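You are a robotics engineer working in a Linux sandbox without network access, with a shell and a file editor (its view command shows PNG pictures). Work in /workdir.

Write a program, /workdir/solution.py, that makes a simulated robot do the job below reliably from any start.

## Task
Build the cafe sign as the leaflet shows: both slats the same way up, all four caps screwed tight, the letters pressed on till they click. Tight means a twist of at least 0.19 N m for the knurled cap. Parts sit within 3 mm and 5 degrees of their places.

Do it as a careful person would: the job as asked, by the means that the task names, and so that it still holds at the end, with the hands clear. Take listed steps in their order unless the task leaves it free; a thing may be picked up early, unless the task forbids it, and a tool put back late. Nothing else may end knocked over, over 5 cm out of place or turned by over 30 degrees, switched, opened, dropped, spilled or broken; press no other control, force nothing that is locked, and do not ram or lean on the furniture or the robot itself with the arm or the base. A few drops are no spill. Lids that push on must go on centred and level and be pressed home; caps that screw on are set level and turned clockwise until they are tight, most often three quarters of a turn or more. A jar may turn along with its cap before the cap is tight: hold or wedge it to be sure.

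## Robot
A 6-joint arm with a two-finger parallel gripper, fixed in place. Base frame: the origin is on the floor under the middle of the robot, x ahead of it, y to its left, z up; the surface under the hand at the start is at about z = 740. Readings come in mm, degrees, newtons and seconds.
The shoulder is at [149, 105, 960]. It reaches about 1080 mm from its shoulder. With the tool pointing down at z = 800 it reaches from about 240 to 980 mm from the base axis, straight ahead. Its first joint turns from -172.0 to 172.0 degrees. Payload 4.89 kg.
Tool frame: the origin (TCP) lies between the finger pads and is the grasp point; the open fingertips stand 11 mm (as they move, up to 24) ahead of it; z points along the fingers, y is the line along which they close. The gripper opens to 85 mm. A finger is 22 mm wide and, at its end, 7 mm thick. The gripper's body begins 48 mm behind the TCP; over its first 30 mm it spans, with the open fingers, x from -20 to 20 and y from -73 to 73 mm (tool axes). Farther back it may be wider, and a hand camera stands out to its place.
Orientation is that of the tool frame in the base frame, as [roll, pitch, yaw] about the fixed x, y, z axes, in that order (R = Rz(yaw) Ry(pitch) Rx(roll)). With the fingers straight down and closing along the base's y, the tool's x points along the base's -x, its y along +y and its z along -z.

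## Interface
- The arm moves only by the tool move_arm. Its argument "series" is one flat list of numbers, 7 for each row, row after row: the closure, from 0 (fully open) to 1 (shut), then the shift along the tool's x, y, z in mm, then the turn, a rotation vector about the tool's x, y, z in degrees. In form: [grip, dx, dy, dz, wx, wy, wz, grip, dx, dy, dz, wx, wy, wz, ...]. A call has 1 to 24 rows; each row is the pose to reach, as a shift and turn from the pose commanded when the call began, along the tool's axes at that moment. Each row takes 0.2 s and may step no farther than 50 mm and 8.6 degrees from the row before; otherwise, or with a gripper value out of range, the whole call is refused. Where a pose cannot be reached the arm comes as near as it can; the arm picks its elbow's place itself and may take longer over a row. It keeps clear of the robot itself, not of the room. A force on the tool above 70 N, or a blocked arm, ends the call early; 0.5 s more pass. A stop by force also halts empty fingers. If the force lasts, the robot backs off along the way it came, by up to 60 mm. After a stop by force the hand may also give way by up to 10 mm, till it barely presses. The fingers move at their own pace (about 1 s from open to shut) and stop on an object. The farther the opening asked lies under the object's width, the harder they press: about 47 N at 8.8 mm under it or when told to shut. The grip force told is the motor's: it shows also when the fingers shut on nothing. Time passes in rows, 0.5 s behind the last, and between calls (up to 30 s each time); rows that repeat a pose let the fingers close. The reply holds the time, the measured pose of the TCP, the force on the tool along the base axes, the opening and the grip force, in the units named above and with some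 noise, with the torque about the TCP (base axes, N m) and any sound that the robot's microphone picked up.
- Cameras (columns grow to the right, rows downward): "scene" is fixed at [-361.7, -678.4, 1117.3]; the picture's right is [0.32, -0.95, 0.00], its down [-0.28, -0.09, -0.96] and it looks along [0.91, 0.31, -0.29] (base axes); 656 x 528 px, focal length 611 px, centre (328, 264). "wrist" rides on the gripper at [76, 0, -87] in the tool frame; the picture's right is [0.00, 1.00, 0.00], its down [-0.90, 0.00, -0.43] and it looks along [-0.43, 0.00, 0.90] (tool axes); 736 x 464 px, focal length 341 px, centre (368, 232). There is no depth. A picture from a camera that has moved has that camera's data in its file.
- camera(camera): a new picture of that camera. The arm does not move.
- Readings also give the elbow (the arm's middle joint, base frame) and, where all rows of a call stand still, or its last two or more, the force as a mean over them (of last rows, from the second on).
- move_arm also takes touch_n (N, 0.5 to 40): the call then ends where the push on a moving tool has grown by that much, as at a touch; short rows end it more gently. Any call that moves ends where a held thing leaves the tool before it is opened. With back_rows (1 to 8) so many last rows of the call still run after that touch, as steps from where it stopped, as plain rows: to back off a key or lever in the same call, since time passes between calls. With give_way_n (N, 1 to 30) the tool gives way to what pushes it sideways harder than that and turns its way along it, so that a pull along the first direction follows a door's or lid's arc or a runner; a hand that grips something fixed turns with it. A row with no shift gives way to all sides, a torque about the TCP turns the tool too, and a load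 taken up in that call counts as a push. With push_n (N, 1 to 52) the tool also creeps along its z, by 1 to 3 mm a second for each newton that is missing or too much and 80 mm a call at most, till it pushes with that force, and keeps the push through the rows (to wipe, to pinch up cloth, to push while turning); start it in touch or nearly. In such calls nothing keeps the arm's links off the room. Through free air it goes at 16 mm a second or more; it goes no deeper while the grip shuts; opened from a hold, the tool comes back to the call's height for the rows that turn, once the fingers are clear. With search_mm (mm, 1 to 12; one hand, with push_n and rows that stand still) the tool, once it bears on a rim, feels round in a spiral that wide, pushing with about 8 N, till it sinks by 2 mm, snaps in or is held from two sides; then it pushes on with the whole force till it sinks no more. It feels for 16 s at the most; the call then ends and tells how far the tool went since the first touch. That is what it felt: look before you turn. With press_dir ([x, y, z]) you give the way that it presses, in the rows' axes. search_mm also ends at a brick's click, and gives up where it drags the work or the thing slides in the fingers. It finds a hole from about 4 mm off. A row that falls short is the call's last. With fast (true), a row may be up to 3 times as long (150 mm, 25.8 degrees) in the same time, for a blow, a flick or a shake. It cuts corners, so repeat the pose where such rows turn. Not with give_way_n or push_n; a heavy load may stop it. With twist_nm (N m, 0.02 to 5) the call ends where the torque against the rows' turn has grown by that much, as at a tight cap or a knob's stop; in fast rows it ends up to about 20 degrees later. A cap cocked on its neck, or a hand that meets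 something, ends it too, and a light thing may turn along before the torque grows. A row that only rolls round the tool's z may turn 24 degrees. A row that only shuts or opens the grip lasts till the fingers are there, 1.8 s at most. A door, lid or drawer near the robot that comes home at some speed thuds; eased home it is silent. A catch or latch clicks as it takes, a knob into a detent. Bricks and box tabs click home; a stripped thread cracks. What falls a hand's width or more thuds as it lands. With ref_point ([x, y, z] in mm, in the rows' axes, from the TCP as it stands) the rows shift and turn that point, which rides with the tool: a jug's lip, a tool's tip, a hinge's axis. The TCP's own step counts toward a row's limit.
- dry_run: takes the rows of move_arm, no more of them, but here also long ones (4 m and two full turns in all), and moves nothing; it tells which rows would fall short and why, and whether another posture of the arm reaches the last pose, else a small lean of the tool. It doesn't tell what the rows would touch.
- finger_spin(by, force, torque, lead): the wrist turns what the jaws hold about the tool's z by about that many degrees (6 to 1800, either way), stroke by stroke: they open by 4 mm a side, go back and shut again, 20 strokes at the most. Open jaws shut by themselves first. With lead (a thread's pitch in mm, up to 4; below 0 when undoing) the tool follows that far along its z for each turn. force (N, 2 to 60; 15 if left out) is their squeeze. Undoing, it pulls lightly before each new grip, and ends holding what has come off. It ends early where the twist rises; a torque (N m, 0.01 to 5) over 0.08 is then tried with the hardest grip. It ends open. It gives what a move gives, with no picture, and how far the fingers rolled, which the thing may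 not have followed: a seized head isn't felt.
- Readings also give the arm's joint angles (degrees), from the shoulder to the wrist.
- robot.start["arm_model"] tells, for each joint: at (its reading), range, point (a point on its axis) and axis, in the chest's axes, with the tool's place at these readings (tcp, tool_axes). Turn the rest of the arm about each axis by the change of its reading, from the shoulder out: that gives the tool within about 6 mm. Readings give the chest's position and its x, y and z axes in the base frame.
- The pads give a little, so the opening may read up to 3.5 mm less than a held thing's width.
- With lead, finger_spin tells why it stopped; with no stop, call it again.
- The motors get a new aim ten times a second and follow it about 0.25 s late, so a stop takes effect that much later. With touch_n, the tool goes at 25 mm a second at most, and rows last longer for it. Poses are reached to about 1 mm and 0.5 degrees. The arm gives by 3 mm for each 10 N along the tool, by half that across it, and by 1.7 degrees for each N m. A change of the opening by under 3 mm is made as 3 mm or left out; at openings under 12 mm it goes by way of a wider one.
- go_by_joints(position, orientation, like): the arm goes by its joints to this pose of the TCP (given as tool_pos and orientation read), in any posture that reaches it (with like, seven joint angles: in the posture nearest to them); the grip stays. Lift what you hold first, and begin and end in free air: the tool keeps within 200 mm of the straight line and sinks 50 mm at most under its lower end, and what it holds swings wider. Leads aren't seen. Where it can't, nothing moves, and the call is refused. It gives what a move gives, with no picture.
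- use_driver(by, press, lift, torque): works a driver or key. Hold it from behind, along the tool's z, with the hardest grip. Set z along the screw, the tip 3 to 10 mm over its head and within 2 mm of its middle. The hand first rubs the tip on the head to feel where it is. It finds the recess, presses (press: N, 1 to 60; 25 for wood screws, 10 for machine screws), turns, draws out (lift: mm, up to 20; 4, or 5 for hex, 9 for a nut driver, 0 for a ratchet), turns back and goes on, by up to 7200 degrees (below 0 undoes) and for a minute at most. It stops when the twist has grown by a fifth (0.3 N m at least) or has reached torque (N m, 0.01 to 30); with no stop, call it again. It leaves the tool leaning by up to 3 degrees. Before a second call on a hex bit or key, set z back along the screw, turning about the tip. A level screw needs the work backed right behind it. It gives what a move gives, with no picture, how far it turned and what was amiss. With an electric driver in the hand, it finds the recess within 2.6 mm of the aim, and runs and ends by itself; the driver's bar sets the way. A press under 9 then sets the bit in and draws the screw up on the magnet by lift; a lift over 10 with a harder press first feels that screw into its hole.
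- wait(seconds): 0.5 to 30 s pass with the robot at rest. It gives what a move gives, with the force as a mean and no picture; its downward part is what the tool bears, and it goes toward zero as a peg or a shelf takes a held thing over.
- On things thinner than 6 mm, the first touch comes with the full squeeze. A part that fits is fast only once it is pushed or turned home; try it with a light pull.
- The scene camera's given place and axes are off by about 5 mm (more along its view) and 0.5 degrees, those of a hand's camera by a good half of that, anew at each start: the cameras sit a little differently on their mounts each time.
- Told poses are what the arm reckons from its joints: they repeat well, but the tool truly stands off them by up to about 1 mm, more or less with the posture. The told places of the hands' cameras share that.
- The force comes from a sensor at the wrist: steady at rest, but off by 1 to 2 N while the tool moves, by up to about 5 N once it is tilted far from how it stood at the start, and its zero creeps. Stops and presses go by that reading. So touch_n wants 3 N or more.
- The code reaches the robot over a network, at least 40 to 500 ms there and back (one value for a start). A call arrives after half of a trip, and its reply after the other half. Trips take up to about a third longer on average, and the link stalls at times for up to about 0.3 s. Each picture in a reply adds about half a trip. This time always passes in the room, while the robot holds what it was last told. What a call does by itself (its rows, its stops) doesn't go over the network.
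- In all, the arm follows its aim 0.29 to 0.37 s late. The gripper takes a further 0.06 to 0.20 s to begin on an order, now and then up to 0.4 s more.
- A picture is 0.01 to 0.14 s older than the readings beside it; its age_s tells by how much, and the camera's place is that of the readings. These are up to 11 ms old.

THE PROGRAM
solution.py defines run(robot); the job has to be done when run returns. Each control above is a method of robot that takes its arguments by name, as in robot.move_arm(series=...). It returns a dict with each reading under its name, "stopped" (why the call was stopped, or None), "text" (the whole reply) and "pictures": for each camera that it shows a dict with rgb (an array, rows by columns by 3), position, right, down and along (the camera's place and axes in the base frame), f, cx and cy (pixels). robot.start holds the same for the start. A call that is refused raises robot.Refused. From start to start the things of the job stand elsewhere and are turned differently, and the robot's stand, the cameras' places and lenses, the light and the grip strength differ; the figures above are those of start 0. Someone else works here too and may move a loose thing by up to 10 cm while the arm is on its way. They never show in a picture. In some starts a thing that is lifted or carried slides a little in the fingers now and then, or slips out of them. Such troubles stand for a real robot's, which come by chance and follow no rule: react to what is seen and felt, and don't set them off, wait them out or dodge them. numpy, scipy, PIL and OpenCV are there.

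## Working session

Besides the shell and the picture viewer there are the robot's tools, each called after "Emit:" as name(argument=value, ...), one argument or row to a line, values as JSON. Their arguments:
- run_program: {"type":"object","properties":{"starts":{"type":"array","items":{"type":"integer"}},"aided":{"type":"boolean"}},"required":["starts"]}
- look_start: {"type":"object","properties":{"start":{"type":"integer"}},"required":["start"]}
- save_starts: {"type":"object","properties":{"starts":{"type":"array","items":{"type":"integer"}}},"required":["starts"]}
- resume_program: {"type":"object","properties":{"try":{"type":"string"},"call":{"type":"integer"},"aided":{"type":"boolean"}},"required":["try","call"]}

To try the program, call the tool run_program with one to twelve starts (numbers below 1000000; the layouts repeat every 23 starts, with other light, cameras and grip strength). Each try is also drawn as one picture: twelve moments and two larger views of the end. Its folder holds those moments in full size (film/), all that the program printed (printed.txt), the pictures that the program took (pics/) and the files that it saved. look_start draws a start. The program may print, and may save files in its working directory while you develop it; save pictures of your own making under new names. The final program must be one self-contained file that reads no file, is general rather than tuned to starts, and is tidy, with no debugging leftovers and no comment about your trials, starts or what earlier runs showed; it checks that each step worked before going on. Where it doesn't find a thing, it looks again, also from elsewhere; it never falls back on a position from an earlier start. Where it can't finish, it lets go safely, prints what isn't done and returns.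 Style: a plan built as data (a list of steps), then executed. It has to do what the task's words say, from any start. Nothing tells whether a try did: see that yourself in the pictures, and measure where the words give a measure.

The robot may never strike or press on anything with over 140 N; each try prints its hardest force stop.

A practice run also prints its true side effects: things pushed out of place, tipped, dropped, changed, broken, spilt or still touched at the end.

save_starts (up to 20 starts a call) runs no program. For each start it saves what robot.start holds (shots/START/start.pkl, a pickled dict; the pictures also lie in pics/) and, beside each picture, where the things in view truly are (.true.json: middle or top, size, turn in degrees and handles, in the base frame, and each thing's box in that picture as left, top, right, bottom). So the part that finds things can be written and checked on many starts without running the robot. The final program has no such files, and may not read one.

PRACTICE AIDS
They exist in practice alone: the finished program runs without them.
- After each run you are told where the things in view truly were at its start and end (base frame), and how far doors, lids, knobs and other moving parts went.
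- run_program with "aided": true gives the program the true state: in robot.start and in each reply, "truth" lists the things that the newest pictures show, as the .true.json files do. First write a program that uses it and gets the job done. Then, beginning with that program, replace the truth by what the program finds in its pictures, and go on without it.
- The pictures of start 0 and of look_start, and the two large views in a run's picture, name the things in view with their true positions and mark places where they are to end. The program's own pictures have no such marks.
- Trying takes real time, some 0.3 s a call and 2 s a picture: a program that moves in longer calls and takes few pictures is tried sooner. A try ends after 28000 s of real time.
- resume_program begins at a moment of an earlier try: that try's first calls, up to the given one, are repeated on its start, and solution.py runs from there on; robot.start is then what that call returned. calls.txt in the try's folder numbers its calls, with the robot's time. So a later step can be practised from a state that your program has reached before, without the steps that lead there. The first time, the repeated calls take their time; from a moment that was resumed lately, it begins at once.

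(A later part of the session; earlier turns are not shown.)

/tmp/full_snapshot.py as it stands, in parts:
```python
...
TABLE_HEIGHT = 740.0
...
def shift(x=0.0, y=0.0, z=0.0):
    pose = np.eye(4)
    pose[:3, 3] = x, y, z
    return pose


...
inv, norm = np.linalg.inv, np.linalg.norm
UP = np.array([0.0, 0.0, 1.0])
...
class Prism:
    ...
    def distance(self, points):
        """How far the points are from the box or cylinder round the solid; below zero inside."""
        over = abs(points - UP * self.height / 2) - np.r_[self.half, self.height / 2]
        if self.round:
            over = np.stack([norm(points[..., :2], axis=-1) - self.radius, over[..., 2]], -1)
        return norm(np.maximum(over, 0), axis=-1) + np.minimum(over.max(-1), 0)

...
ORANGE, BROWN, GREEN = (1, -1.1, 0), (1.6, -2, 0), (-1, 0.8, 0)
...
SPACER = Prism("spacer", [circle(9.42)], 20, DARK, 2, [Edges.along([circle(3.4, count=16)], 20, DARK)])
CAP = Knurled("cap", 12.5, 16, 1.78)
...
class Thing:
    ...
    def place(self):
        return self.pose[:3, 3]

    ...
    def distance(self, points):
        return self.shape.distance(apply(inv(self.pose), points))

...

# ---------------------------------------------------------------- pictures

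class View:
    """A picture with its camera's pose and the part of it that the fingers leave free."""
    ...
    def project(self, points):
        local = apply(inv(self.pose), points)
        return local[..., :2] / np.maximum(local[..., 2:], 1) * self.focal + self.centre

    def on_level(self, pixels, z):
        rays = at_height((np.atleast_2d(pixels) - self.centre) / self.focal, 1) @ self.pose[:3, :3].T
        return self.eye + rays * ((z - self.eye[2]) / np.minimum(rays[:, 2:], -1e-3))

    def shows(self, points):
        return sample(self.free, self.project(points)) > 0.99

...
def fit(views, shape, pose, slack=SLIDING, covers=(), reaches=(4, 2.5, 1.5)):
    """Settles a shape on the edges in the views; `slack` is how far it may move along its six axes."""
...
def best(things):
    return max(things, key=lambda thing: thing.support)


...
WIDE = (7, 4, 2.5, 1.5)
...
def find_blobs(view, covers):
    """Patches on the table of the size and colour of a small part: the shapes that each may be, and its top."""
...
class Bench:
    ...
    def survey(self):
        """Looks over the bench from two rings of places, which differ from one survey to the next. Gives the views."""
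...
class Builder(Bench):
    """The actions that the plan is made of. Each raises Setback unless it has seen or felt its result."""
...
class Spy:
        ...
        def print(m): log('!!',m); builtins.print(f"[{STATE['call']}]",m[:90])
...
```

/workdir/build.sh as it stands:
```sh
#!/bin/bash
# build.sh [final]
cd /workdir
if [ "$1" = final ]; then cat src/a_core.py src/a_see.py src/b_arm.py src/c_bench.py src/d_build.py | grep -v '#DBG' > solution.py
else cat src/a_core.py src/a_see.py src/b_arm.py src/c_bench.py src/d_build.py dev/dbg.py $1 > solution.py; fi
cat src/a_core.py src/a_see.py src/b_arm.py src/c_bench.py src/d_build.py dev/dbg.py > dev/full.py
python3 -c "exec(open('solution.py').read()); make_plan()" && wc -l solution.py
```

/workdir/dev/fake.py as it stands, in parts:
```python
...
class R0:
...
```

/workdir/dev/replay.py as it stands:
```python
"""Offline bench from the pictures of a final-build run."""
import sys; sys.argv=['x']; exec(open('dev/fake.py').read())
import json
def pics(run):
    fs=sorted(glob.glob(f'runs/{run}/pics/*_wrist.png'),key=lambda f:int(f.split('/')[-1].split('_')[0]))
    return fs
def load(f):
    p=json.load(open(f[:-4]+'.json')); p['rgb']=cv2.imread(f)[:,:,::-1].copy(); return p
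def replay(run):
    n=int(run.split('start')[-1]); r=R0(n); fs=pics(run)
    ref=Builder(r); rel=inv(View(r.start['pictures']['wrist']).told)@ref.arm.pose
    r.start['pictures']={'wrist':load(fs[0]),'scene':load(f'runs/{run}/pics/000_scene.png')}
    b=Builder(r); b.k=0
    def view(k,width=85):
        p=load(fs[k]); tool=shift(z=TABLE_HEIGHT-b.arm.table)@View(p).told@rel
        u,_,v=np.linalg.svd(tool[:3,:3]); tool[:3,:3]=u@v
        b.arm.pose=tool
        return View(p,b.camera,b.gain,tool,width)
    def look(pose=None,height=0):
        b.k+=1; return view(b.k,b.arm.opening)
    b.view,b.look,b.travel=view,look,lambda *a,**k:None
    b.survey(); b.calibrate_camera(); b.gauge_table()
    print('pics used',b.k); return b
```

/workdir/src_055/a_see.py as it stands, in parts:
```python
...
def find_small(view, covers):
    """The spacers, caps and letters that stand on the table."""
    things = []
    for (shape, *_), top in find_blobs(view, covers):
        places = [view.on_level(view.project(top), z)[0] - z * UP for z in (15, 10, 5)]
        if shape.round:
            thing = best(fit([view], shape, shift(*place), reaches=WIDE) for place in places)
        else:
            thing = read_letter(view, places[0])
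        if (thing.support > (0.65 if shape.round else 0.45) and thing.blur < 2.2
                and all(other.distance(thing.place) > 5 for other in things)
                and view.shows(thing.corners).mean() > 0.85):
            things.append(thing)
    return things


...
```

```bash
cd /workdir && cp dev/full.py /tmp/full_snapshot.py && cat > dev/blurtest.py <<'EOF'
exec(open('dev/replay.py').read())
import os
runs=sorted(r for r in os.listdir('runs') if r[:3] in ('051','052','053','054','055'))
for run in runs:
    try:
        n=int(run.split('start')[-1]); r=R0(n); fs=pics(run)
        ref=Builder(r); rel=inv(View(r.start['pictures']['wrist']).told)@ref.arm.pose
        r.start['pictures']={'wrist':load(fs[0]),'scene':load(f'runs/{run}/pics/000_scene.png')}
        b=Builder(r); b.k=0
        def look(pose=None,height=0):
            b.k+=1; p=load(fs[b.k]); tool=shift(z=TABLE_HEIGHT-b.arm.table)@View(p).told@rel
            u,_,v=np.linalg.svd(tool[:3,:3]); tool[:3,:3]=u@v; b.arm.pose=tool
            return View(p,b.camera,b.gain,tool,85)
        b.look,b.travel=look,lambda *a,**k:None
        log=lambda *a,**k:None
        views=b.survey()
        cnt={s.name:sum(t.shape is s for t in b.loose) for s in (SPACER,CAP)}
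        cnt['let']=sum(t.shape.tone is ORANGE for t in b.loose)
        covers=[t for t in b.covers() if not (t.shape.small and t.standing)]
        out=[]
        for k,view in enumerate(views):
            for (shape,*_),top in find_blobs(view,covers):
                if not shape.round: continue
                places=[view.on_level(view.project(top),z)[0]-z*UP for z in (15,10,5)]
                t=best(fit([view],shape,shift(*p),reaches=WIDE) for p in places)
                if t.support>.8 and 2.2<=t.blur<3.4 and view.shows(t.corners).mean()>.85:
                    near=min(b.loose,key=lambda o:o.distance(t.middle))
                    if near.distance(t.middle)>=6: out.append((k,shape.name,t.place[:2].round().tolist(),round(t.support,2),round(t.blur,2),near.shape.name,round(float(near.distance(t.middle)))))
        print(run,n%23,cnt,*out,sep='\n    ' if out else ' ',flush=True)
    except Exception as e: print(run,'ERR',repr(e),flush=True)
EOF
(OMP_NUM_THREADS=1 nohup python3 dev/blurtest.py > /tmp/blurtest.txt 2>&1 &) ; sleep 45; cat /tmp/blurtest.txt | sed 's/np.float64//g'; ./build.sh dev/block.py
```

```text
051_start334 12 {'spacer': 4, 'cap': 4, 'let': 4}
051_start335 13 {'spacer': 4, 'cap': 4, 'let': 4}
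051_start336 14 {'spacer': 4, 'cap': 4, 'let': 4}
051_start337 15 {'spacer': 4, 'cap': 4, 'let': 4}
2009 solution.py
```

Emit:
run_program(
  starts=[371,358,366,375],
  aided=true,
)

```text
start 371: the program ran to its end; ended at 1740 s after 803 calls; force stops 0; side effects: none; picture: runs/059_start371/film.png
truly, at the start (base frame, mm): sign backboard middle [639.0, 97.0, 766.0], turned -95.0 degrees; sign spacer middle [812.0, -53.0, 750.0], turned -131.0 degrees; sign spacer middle [498.0, -82.0, 750.0], turned -5.0 degrees; sign spacer middle [543.0, -260.0, 750.0], turned 168.0 degrees; sign spacer middle [713.0, -209.0, 750.0], turned -73.0 degrees; teal arrow slat middle [700.0, 444.0, 758.0], turned 2.0 degrees; white letter slat middle [707.0, 361.0, 761.0], turned 4.0 degrees; knurled cap middle [518.0, -392.0, 748.0], turned 133.0 degrees; knurled cap middle [428.0, -125.0, 748.0], turned -53.0 degrees; knurled cap middle [936.0, -135.0, 748.0], turned 90.0 degrees; knurled cap middle [568.0, -319.0, 748.0], turned -130.0 degrees; raised f letter middle [627.0, -397.0, 747.0], turned -176.0 degrees; raised e letter middle [780.0, 78.0, 747.0], turned 54.0 degrees; raised c letter middle [855.0, 42.0, 747.0], turned -153.0 degrees; raised a letter middle [819.0, -249.0, 747.0], turned 93.0 degrees
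truly, at the end (base frame, mm): sign backboard middle [640.0, 92.0, 766.0], turned -95.0 degrees; sign spacer middle [588.0, -39.0, 768.0], turned -117.0 degrees; sign spacer middle [690.0, 223.0, 768.0], turned -27.0 degrees; sign spacer middle [610.0, 230.0, 768.0], turned -169.0 degrees; sign spacer middle [668.0, -46.0, 768.0], turned 32.0 degrees; teal arrow slat middle [599.0, 95.0, 780.0], turned -95.0 degrees; white letter slat middle [679.0, 89.0, 783.0], turned -95.0 degrees; knurled cap middle [518.0, -392.0, 748.0], turned 133.0 degrees; knurled cap middle [690.0, 223.0, 791.0], turned -174.0 degrees; knurled cap middle [936.0, -135.0, 748.0], turned 90.0 degrees; knurled cap middle [669.0, -46.0, 791.0], turned -49.0 degrees; raised f letter middle [627.0, -397.0, 747.0], turned -176.0 degrees; raised e letter middle [780.0, 78.0, 747.0], turned 54.0 degrees; raised c letter middle [855.0, 42.0, 747.0], turned -153.0 degrees; raised a letter middle [819.0, -249.0, 747.0], turned 93.0 degrees
[82] Setback: the fingers did not get the spacer
[222] Setback: the spacer does not go down on to its seat
[386] Setback: the teal slat has slipped out of the fingers
[407] Setback: stopped in row 6: the held thing left the tool; the commanded pose is now the mea
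[540] Setback: the cap does not go down on to its seat
[650] Setback: the cap does not go down on to its seat
[803] The sign is built.

start 358: the program ran to its end; ended at 1590 s after 799 calls; force stops 0; side effects: none; picture: runs/059_start358/film.png
truly, at the start (base frame, mm): sign backboard middle [410.0, 512.0, 766.0], turned -93.0 degrees; sign spacer middle [653.0, 306.0, 750.0], turned 160.0 degrees; sign spacer middle [685.0, 357.0, 750.0], turned 10.0 degrees; sign spacer middle [504.0, 244.0, 750.0], turned 142.0 degrees; sign spacer middle [643.0, 407.0, 750.0], turned 144.0 degrees; teal arrow slat middle [340.0, 897.0, 758.0], turned 45.0 degrees; white letter slat middle [371.0, 821.0, 761.0], turned 47.0 degrees; knurled cap middle [688.0, 461.0, 748.0], turned -147.0 degrees; knurled cap middle [920.0, 199.0, 748.0], turned 106.0 degrees; knurled cap middle [573.0, 742.0, 748.0], turned -105.0 degrees; knurled cap middle [848.0, 335.0, 748.0], turned 72.0 degrees; raised f letter middle [796.0, 238.0, 747.0], turned -55.0 degrees; raised e letter middle [693.0, 588.0, 747.0], turned 39.0 degrees; raised c letter middle [647.0, 679.0, 747.0], turned 139.0 degrees; raised a letter middle [947.0, 542.0, 747.0], turned 12.0 degrees
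truly, at the end (base frame, mm): sign backboard middle [410.0, 511.0, 766.0], turned -93.0 degrees; sign spacer middle [456.0, 644.0, 768.0], turned -87.0 degrees; sign spacer middle [364.0, 379.0, 768.0], turned 31.0 degrees; sign spacer middle [444.0, 374.0, 768.0], turned 100.0 degrees; sign spacer middle [376.0, 648.0, 768.0], turned 143.0 degrees; teal arrow slat middle [449.0, 509.0, 780.0], turned 87.0 degrees; white letter slat middle [370.0, 514.0, 783.0], turned 87.0 degrees; knurled cap middle [377.0, 648.0, 791.0], turned -136.0 degrees; knurled cap middle [920.0, 199.0, 748.0], turned 106.0 degrees; knurled cap middle [573.0, 742.0, 748.0], turned -105.0 degrees; knurled cap middle [364.0, 378.0, 791.0], turned 68.0 degrees; raised f letter middle [796.0, 238.0, 747.0], turned -55.0 degrees; raised e letter middle [693.0, 588.0, 747.0], turned 39.0 degrees; raised c letter middle [647.0, 679.0, 747.0], turned 139.0 degrees; raised a letter middle [947.0, 542.0, 747.0], turned 12.0 degrees
[96] Setback: stopped in row 10: the held thing left the tool; the commanded pose is now the me
[299] Setback: the spacer does not go down on to its seat
[487] Setback: the fingers did not get the cap
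[631] Setback: the cap does not go down on to its seat
[799] The sign is built.

start 366: the program ran to its end; ended at 1600 s after 790 calls; force stops 0; side effects: none; picture: runs/059_start366/film.png
truly, at the start (base frame, mm): sign backboard middle [565.0, 470.0, 766.0], turned -143.0 degrees; sign spacer middle [817.0, 309.0, 750.0], turned 32.0 degrees; sign spacer middle [703.0, 40.0, 750.0], turned -116.0 degrees; sign spacer middle [593.0, 289.0, 750.0], turned -10.0 degrees; sign spacer middle [721.0, 315.0, 750.0], turned 136.0 degrees; teal arrow slat middle [359.0, 771.0, 758.0], turned 43.0 degrees; white letter slat middle [417.0, 714.0, 761.0], turned 45.0 degrees; knurled cap middle [930.0, 159.0, 748.0], turned 142.0 degrees; knurled cap middle [438.0, 284.0, 748.0], turned -77.0 degrees; knurled cap middle [751.0, 218.0, 748.0], turned 110.0 degrees; knurled cap middle [606.0, 61.0, 748.0], turned 45.0 degrees; raised f letter middle [883.0, 127.0, 747.0], turned -114.0 degrees; raised e letter middle [604.0, 198.0, 747.0], turned 18.0 degrees; raised c letter middle [1028.0, 380.0, 747.0], turned -159.0 degrees; raised a letter middle [842.0, 178.0, 747.0], turned -35.0 degrees
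truly, at the end (base frame, mm): sign backboard middle [528.0, 451.0, 766.0], turned -142.0 degrees; sign spacer middle [610.0, 566.0, 768.0], turned -40.0 degrees; sign spacer middle [397.0, 400.0, 768.0], turned -71.0 degrees; sign spacer middle [658.0, 502.0, 768.0], turned 53.0 degrees; sign spacer middle [446.0, 336.0, 768.0], turned 161.0 degrees; teal arrow slat middle [552.0, 420.0, 780.0], turned 38.0 degrees; white letter slat middle [504.0, 483.0, 783.0], turned 38.0 degrees; knurled cap middle [397.0, 400.0, 791.0], turned 165.0 degrees; knurled cap middle [609.0, 566.0, 791.0], turned -40.0 degrees; knurled cap middle [344.0, 509.0, 748.0], turned 145.0 degrees; knurled cap middle [508.0, 232.0, 748.0], turned 23.0 degrees; raised f letter middle [883.0, 127.0, 747.0], turned -114.0 degrees; raised e letter middle [604.0, 198.0, 747.0], turned 18.0 degrees; raised c letter middle [1028.0, 380.0, 747.0], turned -159.0 degrees; raised a letter middle [842.0, 178.0, 747.0], turned -35.0 degrees
[101] Setback: the fingers did not get the spacer
[218] Setback: the spacer does not go down on to its seat
[498] Setback: the cap does not go down on to its seat
[569] Setback: the fingers did not get the cap
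[584] Setback: the board has been moved
[672] Setback: the fingers met something beside the cap
[790] The sign is built.

start 375: the program ran to its end; ended at 1776 s after 974 calls; force stops 0; side effects: none; picture: runs/059_start375/film.png
truly, at the start (base frame, mm): sign backboard middle [417.0, 565.0, 766.0], turned 6.0 degrees; sign spacer middle [756.0, 322.0, 750.0], turned -166.0 degrees; sign spacer middle [944.0, 592.0, 750.0], turned -49.0 degrees; sign spacer middle [499.0, 296.0, 750.0], turned 172.0 degrees; sign spacer middle [524.0, 347.0, 750.0], turned 148.0 degrees; teal arrow slat middle [274.0, 920.0, 758.0], turned 44.0 degrees; white letter slat middle [332.0, 833.0, 761.0], turned 42.0 degrees; knurled cap middle [608.0, 377.0, 748.0], turned 156.0 degrees; knurled cap middle [704.0, 449.0, 748.0], turned -6.0 degrees; knurled cap middle [699.0, 534.0, 748.0], turned 155.0 degrees; knurled cap middle [833.0, 600.0, 748.0], turned -171.0 degrees; raised f letter middle [650.0, 298.0, 747.0], turned 58.0 degrees; raised e letter middle [800.0, 477.0, 747.0], turned 124.0 degrees; raised c letter middle [626.0, 701.0, 747.0], turned 161.0 degrees; raised a letter middle [760.0, 423.0, 747.0], turned -120.0 degrees
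truly, at the end (base frame, mm): sign backboard middle [416.0, 563.0, 766.0], turned 5.0 degrees; sign spacer middle [285.0, 512.0, 768.0], turned -126.0 degrees; sign spacer middle [554.0, 535.0, 768.0], turned -10.0 degrees; sign spacer middle [547.0, 615.0, 768.0], turned 25.0 degrees; teal arrow slat middle [419.0, 524.0, 780.0], turned 5.0 degrees; white letter slat middle [412.0, 603.0, 783.0], turned 5.0 degrees; knurled cap middle [278.0, 592.0, 791.0], turned 108.0 degrees; knurled cap middle [704.0, 449.0, 748.0], turned -6.0 degrees; knurled cap middle [547.0, 615.0, 791.0], turned 93.0 degrees; knurled cap middle [833.0, 600.0, 748.0], turned -171.0 degrees; raised f letter middle [650.0, 298.0, 747.0], turned 58.0 degrees; raised e letter middle [800.0, 477.0, 747.0], turned 124.0 degrees; raised c letter middle [626.0, 701.0, 747.0], turned 161.0 degrees; raised a letter middle [760.0, 423.0, 747.0], turned -120.0 degrees
[162] Setback: the spacer does not go down on to its seat
[187] Setback: the fingers did not get the spacer
[306] Setback: the spacer does not go down on to its seat
[708] Setback: the cap does not go down on to its seat
[824] Setback: the cap does not go down on to its seat
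[974] The sign is built.
```

```bash
cd /workdir && ./build.sh final && sed 's/np.float64//g' /tmp/blurtest.txt | grep -v "{'spacer': 4, 'cap': 4, 'let': 4}$" ; echo; grep -c start /tmp/blurtest.txt; pgrep -f blurtest
```

```text
1890 solution.py
051_start341
    19
    {'spacer': 3, 'cap': 5, 'let': 4}
    (3, 'spacer', [944.0, 569.0], (1.0), (3.02), 'letter A', 141)
    (3, 'spacer', [944.0, 569.0], (1.0), (3.16), 'letter A', 141)
    (4, 'spacer', [945.0, 567.0], (1.0), (2.22), 'letter A', 143)
    (5, 'spacer', [947.0, 565.0], (1.0), (3.08), 'letter A', 144)
    (5, 'spacer', [947.0, 565.0], (1.0), (3.19), 'letter A', 144)
051_start342 20 {'spacer': 4, 'cap': 5, 'let': 4}
052_start347
    2
    {'spacer': 4, 'cap': 3, 'let': 3}
    (4, 'cap', [913.0, 253.0], (0.94), (2.38), 'spacer', 93)
052_start352
    7
    {'spacer': 3, 'cap': 4, 'let': 4}
    (3, 'spacer', [951.0, 600.0], (1.0), (3.2), 'cap', 97)
    (3, 'spacer', [951.0, 600.0], (1.0), (3.33), 'cap', 97)
    (4, 'spacer', [954.0, 597.0], (1.0), (2.24), 'cap', 101)
    (5, 'spacer', [959.0, 594.0], (1.0), (3.21), 'cap', 106)
    (5, 'spacer', [959.0, 594.0], (1.0), (3.4), 'cap', 106)
    (5, 'cap', [964.0, 595.0], (0.81), (3.4), 'cap', 111)
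053_start356 ERR FileNotFoundError(2, 'No such file or directory')
054_start363 18 {'spacer': 4, 'cap': 5, 'let': 4}
054_start367 22 {'spacer': 4, 'cap': 5, 'let': 4}
055_start371 3 {'spacer': 4, 'cap': 5, 'let': 4}
055_start375
    7
    {'spacer': 3, 'cap': 4, 'let': 4}
    (4, 'spacer', [944.0, 592.0], (1.0), (3.12), 'cap', 99)
    (5, 'spacer', [944.0, 593.0], (1.0), (2.28), 'cap', 99)
    (6, 'spacer', [944.0, 592.0], (1.0), (3.13), 'cap', 99)
    (6, 'spacer', [944.0, 592.0], (1.0), (3.26), 'cap', 99)

48
```

```bash
cd /workdir && python3 - <<'EOF'
p='src/a_see.py'; s=open(p).read()
old="""        if (thing.support > (0.65 if shape.round else 0.45) and thing.blur < 2.2
"""
new="""        plain = shape.round and thing.support > 0.9
        if (thing.support > (0.65 if shape.round else 0.45) and thing.blur < (3.2 if plain else 2.2)
"""
if old in s: open(p,'w').write(s.replace(old,new))
EOF
./build.sh final && grep -n -A2 "plain = " solution.py; awk 'length>120' solution.py | wc -l; grep -n -E "DBG|log\(|draw\(|keep\(|Spy|truth|open\(|pickle" solution.py; cp solution.py final_f.py; rm -rf src_060; cp -r src src_060; md5sum solution.py
```

```text
1891 solution.py
642:        plain = shape.round and thing.support > 0.9
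643-        if (thing.support > (0.65 if shape.round else 0.45) and thing.blur < (3.2 if plain else 2.2)
644-                and all(other.distance(thing.place) > 5 for other in things)
0
499:    red, green, blue = np.moveaxis(np.log(rgb / TABLE_COLOUR + 0.1).astype(np.float32), -1, 0)
668:                inside, outside = np.log(rgb[..., 0] + 10)
1831:    def withdraw(self):
c2c221f296b31e39f76f4b66a6ddc395  solution.py
```

Emit:
run_program(
  starts=[380,381,382,383,384,385,386,387,388,389,390,391],
)

```text
start 380: the program ran to its end; ended at 1548 s after 723 calls; force stops 0; side effects: none; picture: runs/060_start380/film.png
truly, at the start (base frame, mm): sign backboard middle [454.0, 629.0, 766.0], turned -45.0 degrees; sign spacer middle [672.0, 257.0, 750.0], turned -26.0 degrees; sign spacer middle [711.0, 293.0, 750.0], turned 50.0 degrees; sign spacer middle [692.0, 191.0, 750.0], turned 155.0 degrees; sign spacer middle [726.0, 247.0, 750.0], turned 53.0 degrees; teal arrow slat middle [233.0, 867.0, 758.0], turned 47.0 degrees; white letter slat middle [328.0, 840.0, 761.0], turned 48.0 degrees; knurled cap middle [814.0, 480.0, 748.0], turned -82.0 degrees; knurled cap middle [443.0, 352.0, 748.0], turned -153.0 degrees; knurled cap middle [658.0, 696.0, 748.0], turned 30.0 degrees; knurled cap middle [663.0, 417.0, 748.0], turned 147.0 degrees; raised f letter middle [406.0, 472.0, 747.0], turned -18.0 degrees; raised e letter middle [729.0, 590.0, 747.0], turned 93.0 degrees; raised c letter middle [708.0, 490.0, 747.0], turned 152.0 degrees; raised a letter middle [840.0, 558.0, 747.0], turned 80.0 degrees
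truly, at the end (base frame, mm): sign backboard middle [454.0, 627.0, 766.0], turned -45.0 degrees; sign spacer middle [521.0, 503.0, 768.0], turned 9.0 degrees; sign spacer middle [331.0, 695.0, 768.0], turned 101.0 degrees; sign spacer middle [578.0, 559.0, 768.0], turned -125.0 degrees; sign spacer middle [388.0, 751.0, 768.0], turned 43.0 degrees; teal arrow slat middle [426.0, 598.0, 780.0], turned -45.0 degrees; white letter slat middle [483.0, 654.0, 783.0], turned -45.0 degrees; knurled cap middle [331.0, 694.0, 791.0], turned -69.0 degrees; knurled cap middle [388.0, 751.0, 791.0], turned 165.0 degrees; knurled cap middle [521.0, 503.0, 791.0], turned 38.0 degrees; knurled cap middle [578.0, 559.0, 791.0], turned -154.0 degrees; raised f letter middle [500.0, 637.0, 791.0], turned -45.0 degrees; raised e letter middle [536.0, 601.0, 791.0], turned -45.0 degrees; raised c letter middle [430.0, 708.0, 791.0], turned -45.0 degrees; raised a letter middle [465.0, 672.0, 791.0], turned -45.0 degrees
Setback: stopped in row 12: the held thing left the tool; the commanded pose is now the measured one
The sign is built.

start 381: the program ran to its end; ended at 1249 s after 662 calls; force stops 0; side effects: none; picture: runs/060_start381/film.png
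truly, at the start (base frame, mm): sign backboard middle [411.0, 512.0, 766.0], turned -93.0 degrees; sign spacer middle [653.0, 306.0, 750.0], turned 160.0 degrees; sign spacer middle [685.0, 357.0, 750.0], turned 10.0 degrees; sign spacer middle [505.0, 244.0, 750.0], turned 142.0 degrees; sign spacer middle [643.0, 407.0, 750.0], turned 144.0 degrees; teal arrow slat middle [340.0, 897.0, 758.0], turned 45.0 degrees; white letter slat middle [372.0, 821.0, 761.0], turned 47.0 degrees; knurled cap middle [688.0, 461.0, 748.0], turned -147.0 degrees; knurled cap middle [920.0, 198.0, 748.0], turned 106.0 degrees; knurled cap middle [573.0, 742.0, 748.0], turned -105.0 degrees; knurled cap middle [848.0, 335.0, 748.0], turned 72.0 degrees; raised f letter middle [796.0, 238.0, 747.0], turned -55.0 degrees; raised e letter middle [693.0, 588.0, 747.0], turned 39.0 degrees; raised c letter middle [648.0, 679.0, 747.0], turned 139.0 degrees; raised a letter middle [947.0, 542.0, 747.0], turned 12.0 degrees
truly, at the end (base frame, mm): sign backboard middle [411.0, 510.0, 766.0], turned -92.0 degrees; sign spacer middle [365.0, 378.0, 768.0], turned 32.0 degrees; sign spacer middle [445.0, 374.0, 768.0], turned 166.0 degrees; teal arrow slat middle [451.0, 508.0, 780.0], turned 88.0 degrees; white letter slat middle [371.0, 511.0, 783.0], turned 87.0 degrees; knurled cap middle [365.0, 377.0, 791.0], turned -145.0 degrees; knurled cap middle [445.0, 374.0, 791.0], turned 139.0 degrees; knurled cap middle [456.0, 644.0, 791.0], turned -23.0 degrees; knurled cap middle [376.0, 647.0, 791.0], turned 100.0 degrees; raised f letter middle [372.0, 536.0, 791.0], turned 87.0 degrees; raised e letter middle [374.0, 586.0, 791.0], turned 87.0 degrees; raised c letter middle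 [367.0, 436.0, 791.0], turned 87.0 degrees; raised a letter middle [370.0, 486.0, 791.0], turned 88.0 degrees
The sign is built.

start 382: the program ran to its end; ended at 1508 s after 685 calls; force stops 0; side effects: none; picture: runs/060_start382/film.png
truly, at the start (base frame, mm): sign backboard middle [527.0, 607.0, 766.0], turned -61.0 degrees; sign spacer middle [855.0, 318.0, 750.0], turned 156.0 degrees; sign spacer middle [757.0, 195.0, 750.0], turned 162.0 degrees; sign spacer middle [699.0, 406.0, 750.0], turned 170.0 degrees; sign spacer middle [737.0, 502.0, 750.0], turned -73.0 degrees; teal arrow slat middle [281.0, 844.0, 758.0], turned 46.0 degrees; white letter slat middle [323.0, 771.0, 761.0], turned 41.0 degrees; knurled cap middle [341.0, 507.0, 748.0], turned -71.0 degrees; knurled cap middle [484.0, 289.0, 748.0], turned -153.0 degrees; knurled cap middle [806.0, 548.0, 748.0], turned -61.0 degrees; knurled cap middle [710.0, 267.0, 748.0], turned 24.0 degrees; raised f letter middle [638.0, 297.0, 747.0], turned -73.0 degrees; raised e letter middle [924.0, 442.0, 747.0], turned -157.0 degrees; raised c letter middle [432.0, 403.0, 747.0], turned -7.0 degrees; raised a letter middle [760.0, 349.0, 747.0], turned -52.0 degrees
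truly, at the end (base frame, mm): sign backboard middle [527.0, 607.0, 766.0], turned -61.0 degrees; sign spacer middle [627.0, 508.0, 768.0], turned -128.0 degrees; sign spacer middle [557.0, 469.0, 768.0], turned -74.0 degrees; teal arrow slat middle [491.0, 588.0, 780.0], turned -61.0 degrees; white letter slat middle [561.0, 626.0, 783.0], turned -61.0 degrees; knurled cap middle [497.0, 745.0, 791.0], turned -140.0 degrees; knurled cap middle [626.0, 508.0, 791.0], turned -129.0 degrees; knurled cap middle [556.0, 469.0, 791.0], turned -67.0 degrees; knurled cap middle [427.0, 706.0, 791.0], turned 41.0 degrees; raised f letter middle [573.0, 604.0, 791.0], turned -61.0 degrees; raised e letter middle [597.0, 560.0, 791.0], turned -61.0 degrees; raised c letter middle [525.0, 691.0, 791.0], turned -61.0 degrees; raised a letter middle [549.0, 648.0, 791.0], turned -61.0 degrees
Setback: the fingers did not get the spacer
The sign is built.

start 383: the program ran to its end; ended at 1159 s after 621 calls; force stops 0; side effects: none; picture: runs/060_start383/film.png
truly, at the start (base frame, mm): sign backboard middle [433.0, 637.0, 766.0], turned -51.0 degrees; sign spacer middle [697.0, 422.0, 750.0], turned 41.0 degrees; sign spacer middle [420.0, 458.0, 750.0], turned -47.0 degrees; sign spacer middle [832.0, 349.0, 750.0], turned -157.0 degrees; sign spacer middle [268.0, 511.0, 750.0], turned -124.0 degrees; teal arrow slat middle [176.0, 884.0, 758.0], turned 45.0 degrees; white letter slat middle [254.0, 841.0, 761.0], turned 39.0 degrees; knurled cap middle [525.0, 396.0, 748.0], turned -122.0 degrees; knurled cap middle [591.0, 285.0, 748.0], turned -138.0 degrees; knurled cap middle [634.0, 152.0, 748.0], turned -161.0 degrees; knurled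 cap middle [642.0, 416.0, 748.0], turned 59.0 degrees; raised f letter middle [618.0, 651.0, 747.0], turned -140.0 degrees; raised e letter middle [680.0, 312.0, 747.0], turned -113.0 degrees; raised c letter middle [309.0, 304.0, 747.0], turned 40.0 degrees; raised a letter middle [740.0, 529.0, 747.0], turned 162.0 degrees
truly, at the end (base frame, mm): sign backboard middle [433.0, 635.0, 766.0], turned -51.0 degrees; sign spacer middle [548.0, 554.0, 768.0], turned 106.0 degrees; sign spacer middle [486.0, 504.0, 768.0], turned -139.0 degrees; teal arrow slat middle [402.0, 610.0, 780.0], turned -51.0 degrees; white letter slat middle [464.0, 659.0, 783.0], turned -51.0 degrees; knurled cap middle [317.0, 715.0, 791.0], turned -117.0 degrees; knurled cap middle [548.0, 554.0, 791.0], turned -80.0 degrees; knurled cap middle [486.0, 504.0, 791.0], turned -132.0 degrees; knurled cap middle [380.0, 765.0, 791.0], turned 30.0 degrees; raised f letter middle [480.0, 639.0, 791.0], turned -51.0 degrees; raised e letter middle [511.0, 600.0, 791.0], turned -51.0 degrees; raised c letter middle [417.0, 718.0, 791.0], turned -51.0 degrees; raised a letter middle [449.0, 678.0, 791.0], turned -52.0 degrees
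Setback: the fingers did not get the letter C
The sign is built.

start 384: the program ran to its end; ended at 1407 s after 764 calls; force stops 0; side effects: none; picture: runs/060_start384/film.png
truly, at the start (base frame, mm): sign backboard middle [395.0, 541.0, 766.0], turned 124.0 degrees; sign spacer middle [611.0, 583.0, 750.0], turned -150.0 degrees; sign spacer middle [570.0, 329.0, 750.0], turned -142.0 degrees; sign spacer middle [631.0, 251.0, 750.0], turned 104.0 degrees; sign spacer middle [455.0, 175.0, 750.0], turned -69.0 degrees; teal arrow slat middle [177.0, 813.0, 758.0], turned 45.0 degrees; white letter slat middle [209.0, 740.0, 761.0], turned 46.0 degrees; knurled cap middle [583.0, 185.0, 748.0], turned -112.0 degrees; knurled cap middle [356.0, 321.0, 748.0], turned -14.0 degrees; knurled cap middle [706.0, 557.0, 748.0], turned -150.0 degrees; knurled cap middle [691.0, 236.0, 748.0], turned 77.0 degrees; raised f letter middle [536.0, 230.0, 747.0], turned 106.0 degrees; raised e letter middle [721.0, 349.0, 747.0], turned -100.0 degrees; raised c letter middle [764.0, 261.0, 747.0], turned 159.0 degrees; raised a letter middle [729.0, 457.0, 747.0], turned 82.0 degrees
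truly, at the end (base frame, mm): sign backboard middle [395.0, 540.0, 766.0], turned 125.0 degrees; sign spacer middle [505.0, 452.0, 768.0], turned -123.0 degrees; sign spacer middle [439.0, 406.0, 768.0], turned -44.0 degrees; teal arrow slat middle [362.0, 518.0, 780.0], turned -56.0 degrees; white letter slat middle [428.0, 564.0, 783.0], turned -55.0 degrees; knurled cap middle [439.0, 407.0, 791.0], turned -99.0 degrees; knurled cap middle [285.0, 629.0, 791.0], turned -11.0 degrees; knurled cap middle [351.0, 674.0, 791.0], turned 165.0 degrees; knurled cap middle [505.0, 452.0, 791.0], turned 144.0 degrees; raised f letter middle [442.0, 543.0, 791.0], turned -55.0 degrees; raised e letter middle [471.0, 502.0, 791.0], turned -55.0 degrees; raised c letter middle [385.0, 626.0, 791.0], turned -55.0 degrees; raised a letter middle [414.0, 585.0, 791.0], turned -55.0 degrees
Setback: stopped in row 12: the held thing left the tool; the commanded pose is now the measured one
Setback: stopped in row 4: the held thing left the tool; the commanded pose is now the measured one
The sign is built.

start 385: the program ran to its end; ended at 1602 s after 817 calls; force stops 0; side effects: none; picture: runs/060_start385/film.png
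truly, at the start (base frame, mm): sign backboard middle [509.0, 527.0, 766.0], turned -41.0 degrees; sign spacer middle [514.0, 161.0, 750.0], turned -70.0 degrees; sign spacer middle [608.0, 123.0, 750.0], turned -119.0 degrees; sign spacer middle [687.0, 346.0, 750.0], turned 20.0 degrees; sign spacer middle [622.0, 289.0, 750.0], turned -19.0 degrees; teal arrow slat middle [315.0, 810.0, 758.0], turned 41.0 degrees; white letter slat middle [402.0, 764.0, 761.0], turned 45.0 degrees; knurled cap middle [792.0, 204.0, 748.0], turned -120.0 degrees; knurled cap middle [726.0, 314.0, 748.0], turned 158.0 degrees; knurled cap middle [548.0, 201.0, 748.0], turned 129.0 degrees; knurled cap middle [913.0, 307.0, 748.0], turned 44.0 degrees; raised f letter middle [720.0, 525.0, 747.0], turned 6.0 degrees; raised e letter middle [804.0, 509.0, 747.0], turned 147.0 degrees; raised c letter middle [604.0, 671.0, 747.0], turned -27.0 degrees; raised a letter middle [903.0, 436.0, 747.0], turned -88.0 degrees
truly, at the end (base frame, mm): sign backboard middle [509.0, 527.0, 766.0], turned -41.0 degrees; sign spacer middle [637.0, 467.0, 768.0], turned 26.0 degrees; sign spacer middle [584.0, 407.0, 768.0], turned -68.0 degrees; sign spacer middle [435.0, 646.0, 768.0], turned 3.0 degrees; sign spacer middle [381.0, 587.0, 768.0], turned 10.0 degrees; teal arrow slat middle [482.0, 498.0, 780.0], turned -41.0 degrees; white letter slat middle [535.0, 557.0, 783.0], turned -41.0 degrees; knurled cap middle [381.0, 586.0, 791.0], turned -92.0 degrees; knurled cap middle [637.0, 468.0, 791.0], turned -134.0 degrees; knurled cap middle [434.0, 646.0, 791.0], turned 112.0 degrees; knurled cap middle [584.0, 408.0, 791.0], turned 76.0 degrees; raised f letter middle [554.0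, 541.0, 791.0], turned -42.0 degrees; raised e letter middle [591.0, 508.0, 791.0], turned -41.0 degrees; raised c letter middle [479.0, 607.0, 791.0], turned -41.0 degrees; raised a letter middle [516.0, 574.0, 791.0], turned -41.0 degrees
Setback: the fingers did not get the spacer
Setback: stopped in row 16: the held thing left the tool; the commanded pose is now the measured one
The sign is built.

start 386: the program ran to its end; ended at 1167 s after 619 calls; force stops 0; side effects: none; picture: runs/060_start386/film.png
truly, at the start (base frame, mm): sign backboard middle [369.0, 511.0, 766.0], turned 30.0 degrees; sign spacer middle [686.0, 445.0, 750.0], turned 72.0 degrees; sign spacer middle [840.0, 588.0, 750.0], turned -76.0 degrees; sign spacer middle [627.0, 177.0, 750.0], turned -173.0 degrees; sign spacer middle [646.0, 647.0, 750.0], turned -169.0 degrees; teal arrow slat middle [247.0, 884.0, 758.0], turned 45.0 degrees; white letter slat middle [313.0, 828.0, 761.0], turned 49.0 degrees; knurled cap middle [767.0, 396.0, 748.0], turned 113.0 degrees; knurled cap middle [550.0, 376.0, 748.0], turned 113.0 degrees; knurled cap middle [649.0, 499.0, 748.0], turned 42.0 degrees; knurled cap middle [784.0, 278.0, 748.0], turned 11.0 degrees; raised f letter middle [596.0, 613.0, 747.0], turned 3.0 degrees; raised e letter middle [685.0, 241.0, 747.0], turned 53.0 degrees; raised c letter middle [699.0, 594.0, 747.0], turned 137.0 degrees; raised a letter middle [439.0, 778.0, 747.0], turned -69.0 degrees
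truly, at the end (base frame, mm): sign backboard middle [371.0, 510.0, 766.0], turned 30.0 degrees; sign spacer middle [508.0, 545.0, 768.0], turned -33.0 degrees; sign spacer middle [275.0, 408.0, 768.0], turned -97.0 degrees; teal arrow slat middle [392.0, 476.0, 780.0], turned 30.0 degrees; white letter slat middle [351.0, 545.0, 783.0], turned 30.0 degrees; knurled cap middle [275.0, 408.0, 791.0], turned 159.0 degrees; knurled cap middle [467.0, 613.0, 791.0], turned 70.0 degrees; knurled cap middle [234.0, 477.0, 791.0], turned 32.0 degrees; knurled cap middle [508.0, 544.0, 791.0], turned 71.0 degrees; raised f letter middle [373.0, 557.0, 791.0], turned 30.0 degrees; raised e letter middle [416.0, 582.0, 791.0], turned 30.0 degrees; raised c letter middle [287.0, 507.0, 791.0], turned 30.0 degrees; raised a letter middle [330.0, 532.0, 791.0], turned 30.0 degrees
The sign is built.

start 387: the program ran to its end; ended at 1317 s after 688 calls; force stops 0; side effects: none; picture: runs/060_start387/film.png
truly, at the start (base frame, mm): sign backboard middle [390.0, 511.0, 766.0], turned -132.0 degrees; sign spacer middle [696.0, 588.0, 750.0], turned 103.0 degrees; sign spacer middle [666.0, 328.0, 750.0], turned -119.0 degrees; sign spacer middle [621.0, 377.0, 750.0], turned -156.0 degrees; sign spacer middle [943.0, 566.0, 750.0], turned -127.0 degrees; teal arrow slat middle [340.0, 824.0, 758.0], turned 46.0 degrees; white letter slat middle [388.0, 748.0, 761.0], turned 42.0 degrees; knurled cap middle [810.0, 131.0, 748.0], turned 177.0 degrees; knurled cap middle [609.0, 247.0, 748.0], turned 30.0 degrees; knurled cap middle [737.0, 338.0, 748.0], turned 138.0 degrees; knurled cap middle [639.0, 424.0, 748.0], turned 30.0 degrees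; raised f letter middle [586.0, 334.0, 747.0], turned -118.0 degrees; raised e letter middle [740.0, 421.0, 747.0], turned 154.0 degrees; raised c letter middle [607.0, 700.0, 747.0], turned 11.0 degrees; raised a letter middle [789.0, 528.0, 747.0], turned 6.0 degrees
truly, at the end (base frame, mm): sign backboard middle [391.0, 511.0, 766.0], turned -132.0 degrees; sign spacer middle [271.0, 438.0, 768.0], turned 115.0 degrees; sign spacer middle [452.0, 638.0, 768.0], turned -137.0 degrees; sign spacer middle [329.0, 384.0, 768.0], turned -128.0 degrees; sign spacer middle [511.0, 584.0, 768.0], turned -94.0 degrees; teal arrow slat middle [421.0, 484.0, 780.0], turned 48.0 degrees; white letter slat middle [361.0, 538.0, 783.0], turned 48.0 degrees; knurled cap middle [511.0, 584.0, 791.0], turned -100.0 degrees; knurled cap middle [270.0, 438.0, 791.0], turned 56.0 degrees; knurled cap middle [452.0, 637.0, 791.0], turned 112.0 degrees; knurled cap middle [330.0, 384.0, 791.0], turned 40.0 degrees; raised f letter middle [378.0, 556.0, 791.0], turned 47.0 degrees; raised e letter middle [412.0, 593.0, 791.0], turned 48.0 degrees; raised c letter middle [311.0, 482.0, 791.0], turned 48.0 degrees; raised a letter middle [345.0, 519.0, 791.0], turned 48.0 degrees
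The sign is built.

start 388: the program ran to its end; ended at 1405 s after 734 calls; force stops 0; side effects: none; picture: runs/060_start388/film.png
truly, at the start (base frame, mm): sign backboard middle [658.0, 465.0, 766.0], turned 136.0 degrees; sign spacer middle [660.0, 223.0, 750.0], turned -171.0 degrees; sign spacer middle [603.0, 318.0, 750.0], turned -180.0 degrees; sign spacer middle [935.0, 324.0, 750.0], turned -127.0 degrees; sign spacer middle [793.0, 507.0, 750.0], turned -100.0 degrees; teal arrow slat middle [332.0, 756.0, 758.0], turned 44.0 degrees; white letter slat middle [422.0, 713.0, 761.0], turned 42.0 degrees; knurled cap middle [866.0, 366.0, 748.0], turned 67.0 degrees; knurled cap middle [780.0, 154.0, 748.0], turned -57.0 degrees; knurled cap middle [679.0, 142.0, 748.0], turned 128.0 degrees; knurled cap middle [524.0, 268.0, 748.0], turned -108.0 degrees; raised f letter middle [856.0, 11.0, 747.0], turned -87.0 degrees; raised e letter middle [749.0, 209.0, 747.0], turned 177.0 degrees; raised c letter middle [877.0, 295.0, 747.0], turned -112.0 degrees; raised a letter middle [912.0, 124.0, 747.0], turned -59.0 degrees
truly, at the end (base frame, mm): sign backboard middle [654.0, 463.0, 766.0], turned 135.0 degrees; sign spacer middle [587.0, 586.0, 768.0], turned 154.0 degrees; sign spacer middle [779.0, 396.0, 768.0], turned -111.0 degrees; sign spacer middle [722.0, 339.0, 768.0], turned -81.0 degrees; teal arrow slat middle [625.0, 434.0, 780.0], turned -45.0 degrees; white letter slat middle [682.0, 491.0, 783.0], turned -45.0 degrees; knurled cap middle [722.0, 339.0, 791.0], turned 83.0 degrees; knurled cap middle [530.0, 530.0, 791.0], turned -66.0 degrees; knurled cap middle [587.0, 586.0, 791.0], turned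 70.0 degrees; knurled cap middle [778.0, 396.0, 791.0], turned -48.0 degrees; raised f letter middle [700.0, 474.0, 791.0], turned -45.0 degrees; raised e letter middle [735.0, 438.0, 791.0], turned -45.0 degrees; raised c letter middle [629.0, 544.0, 791.0], turned -44.0 degrees; raised a letter middle [664.0, 509.0, 791.0], turned -45.0 degrees
Setback: stopped in row 5: the held thing left the tool; the commanded pose is now the measured one
The sign is built.

start 389: the program ran to its end; ended at 1498 s after 724 calls; force stops 0; side effects: none; picture: runs/060_start389/film.png
truly, at the start (base frame, mm): sign backboard middle [565.0, 470.0, 766.0], turned -143.0 degrees; sign spacer middle [817.0, 309.0, 750.0], turned 32.0 degrees; sign spacer middle [703.0, 40.0, 750.0], turned -116.0 degrees; sign spacer middle [593.0, 289.0, 750.0], turned -10.0 degrees; sign spacer middle [721.0, 315.0, 750.0], turned 136.0 degrees; teal arrow slat middle [359.0, 771.0, 758.0], turned 43.0 degrees; white letter slat middle [417.0, 714.0, 761.0], turned 45.0 degrees; knurled cap middle [930.0, 159.0, 748.0], turned 142.0 degrees; knurled cap middle [438.0, 284.0, 748.0], turned -77.0 degrees; knurled cap middle [751.0, 218.0, 748.0], turned 110.0 degrees; knurled cap middle [606.0, 61.0, 748.0], turned 45.0 degrees; raised f letter middle [883.0, 127.0, 747.0], turned -114.0 degrees; raised e letter middle [604.0, 198.0, 747.0], turned 18.0 degrees; raised c letter middle [1028.0, 380.0, 747.0], turned -159.0 degrees; raised a letter middle [842.0, 178.0, 747.0], turned -35.0 degrees
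truly, at the end (base frame, mm): sign backboard middle [566.0, 470.0, 766.0], turned -143.0 degrees; sign spacer middle [650.0, 583.0, 768.0], turned 14.0 degrees; sign spacer middle [434.0, 421.0, 768.0], turned -77.0 degrees; sign spacer middle [482.0, 357.0, 768.0], turned 13.0 degrees; sign spacer middle [698.0, 519.0, 768.0], turned -155.0 degrees; teal arrow slat middle [590.0, 439.0, 780.0], turned 37.0 degrees; white letter slat middle [543.0, 502.0, 783.0], turned 37.0 degrees; knurled cap middle [434.0, 421.0, 791.0], turned 168.0 degrees; knurled cap middle [698.0, 519.0, 791.0], turned -41.0 degrees; knurled cap middle [650.0, 583.0, 791.0], turned 84.0 degrees; knurled cap middle [482.0, 357.0, 791.0], turned 88.0 degrees; raised f letter middle [563.0, 517.0, 791.0], turned 37.0 degrees; raised e letter middle [603.0, 547.0, 791.0], turned 37.0 degrees; raised c letter middle [483.0, 457.0, 791.0], turned 37.0 degrees; raised a letter middle [523.0, 487.0, 791.0], turned 37.0 degrees
Setback: the fingers did not get the spacer
The sign is built.

start 390: the program ran to its end; ended at 1611 s after 759 calls; force stops 0; side effects: none; picture: runs/060_start390/film.png
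truly, at the start (base frame, mm): sign backboard middle [467.0, 608.0, 766.0], turned -45.0 degrees; sign spacer middle [373.0, 515.0, 750.0], turned 52.0 degrees; sign spacer middle [692.0, 223.0, 750.0], turned 62.0 degrees; sign spacer middle [516.0, 726.0, 750.0], turned 162.0 degrees; sign spacer middle [644.0, 498.0, 750.0], turned 115.0 degrees; teal arrow slat middle [247.0, 884.0, 758.0], turned 45.0 degrees; white letter slat middle [301.0, 842.0, 761.0], turned 45.0 degrees; knurled cap middle [705.0, 542.0, 748.0], turned 131.0 degrees; knurled cap middle [711.0, 96.0, 748.0], turned 16.0 degrees; knurled cap middle [794.0, 414.0, 748.0], turned 150.0 degrees; knurled cap middle [709.0, 379.0, 748.0], turned 116.0 degrees; raised f letter middle [595.0, 398.0, 747.0], turned 37.0 degrees; raised e letter middle [667.0, 314.0, 747.0], turned 111.0 degrees; raised c letter middle [772.0, 586.0, 747.0], turned -18.0 degrees; raised a letter middle [600.0, 705.0, 747.0], turned -13.0 degrees
truly, at the end (base frame, mm): sign backboard middle [466.0, 607.0, 766.0], turned -45.0 degrees; sign spacer middle [589.0, 540.0, 768.0], turned 92.0 degrees; sign spacer middle [399.0, 731.0, 768.0], turned 53.0 degrees; sign spacer middle [342.0, 674.0, 768.0], turned 167.0 degrees; sign spacer middle [533.0, 483.0, 768.0], turned 180.0 degrees; teal arrow slat middle [437.0, 579.0, 780.0], turned -45.0 degrees; white letter slat middle [494.0, 635.0, 783.0], turned -45.0 degrees; knurled cap middle [533.0, 483.0, 791.0], turned 135.0 degrees; knurled cap middle [342.0, 675.0, 791.0], turned 45.0 degrees; knurled cap middle [399.0, 731.0, 791.0], turned 123.0 degrees; knurled cap middle [589.0, 540.0, 791.0], turned 173.0 degrees; raised f letter middle [511.0, 617.0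, 791.0], turned -46.0 degrees; raised e letter middle [547.0, 582.0, 791.0], turned -45.0 degrees; raised c letter middle [441.0, 688.0, 791.0], turned -45.0 degrees; raised a letter middle [476.0, 653.0, 791.0], turned -45.0 degrees
Setback: the fingers did not get the spacer
The sign is built.

start 391: the program ran to its end; ended at 1140 s after 608 calls; force stops 0; side effects: none; picture: runs/060_start391/film.png
truly, at the start (base frame, mm): sign backboard middle [591.0, -164.0, 766.0], turned 141.0 degrees; sign spacer middle [321.0, -617.0, 750.0], turned 9.0 degrees; sign spacer middle [472.0, -696.0, 750.0], turned -65.0 degrees; sign spacer middle [672.0, -602.0, 750.0], turned -158.0 degrees; sign spacer middle [414.0, -613.0, 750.0], turned 94.0 degrees; teal arrow slat middle [973.0, -119.0, 758.0], turned -42.0 degrees; white letter slat middle [868.0, -153.0, 761.0], turned -47.0 degrees; knurled cap middle [222.0, -598.0, 748.0], turned -147.0 degrees; knurled cap middle [388.0, -521.0, 748.0], turned -158.0 degrees; knurled cap middle [525.0, -740.0, 748.0], turned -148.0 degrees; knurled cap middle [439.0, -564.0, 748.0], turned -50.0 degrees; raised f letter middle [280.0, -715.0, 747.0], turned 169.0 degrees; raised e letter middle [547.0, -339.0, 747.0], turned 43.0 degrees; raised c letter middle [814.0, -331.0, 747.0], turned 170.0 degrees; raised a letter middle [497.0, -425.0, 747.0], turned -21.0 degrees
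truly, at the end (base frame, mm): sign backboard middle [589.0, -167.0, 766.0], turned 141.0 degrees; sign spacer middle [458.0, -113.0, 768.0], turned 51.0 degrees; sign spacer middle [509.0, -51.0, 768.0], turned 122.0 degrees; teal arrow slat middle [564.0, -198.0, 780.0], turned -39.0 degrees; white letter slat middle [614.0, -136.0, 783.0], turned -39.0 degrees; knurled cap middle [719.0, -220.0, 791.0], turned -149.0 degrees; knurled cap middle [669.0, -282.0, 791.0], turned -89.0 degrees; knurled cap middle [508.0, -51.0, 791.0], turned -115.0 degrees; knurled cap middle [458.0, -114.0, 791.0], turned -27.0 degrees; raised f letter middle [634.0, -152.0, 791.0], turned -39.0 degrees; raised e letter middle [673.0, -183.0, 791.0], turned -39.0 degrees; raised c letter middle [555.0, -89.0, 791.0], turned -39.0 degrees; raised a letter middle [594.0, -121.0, 791.0], turned -39.0 degrees
The sign is built.
```

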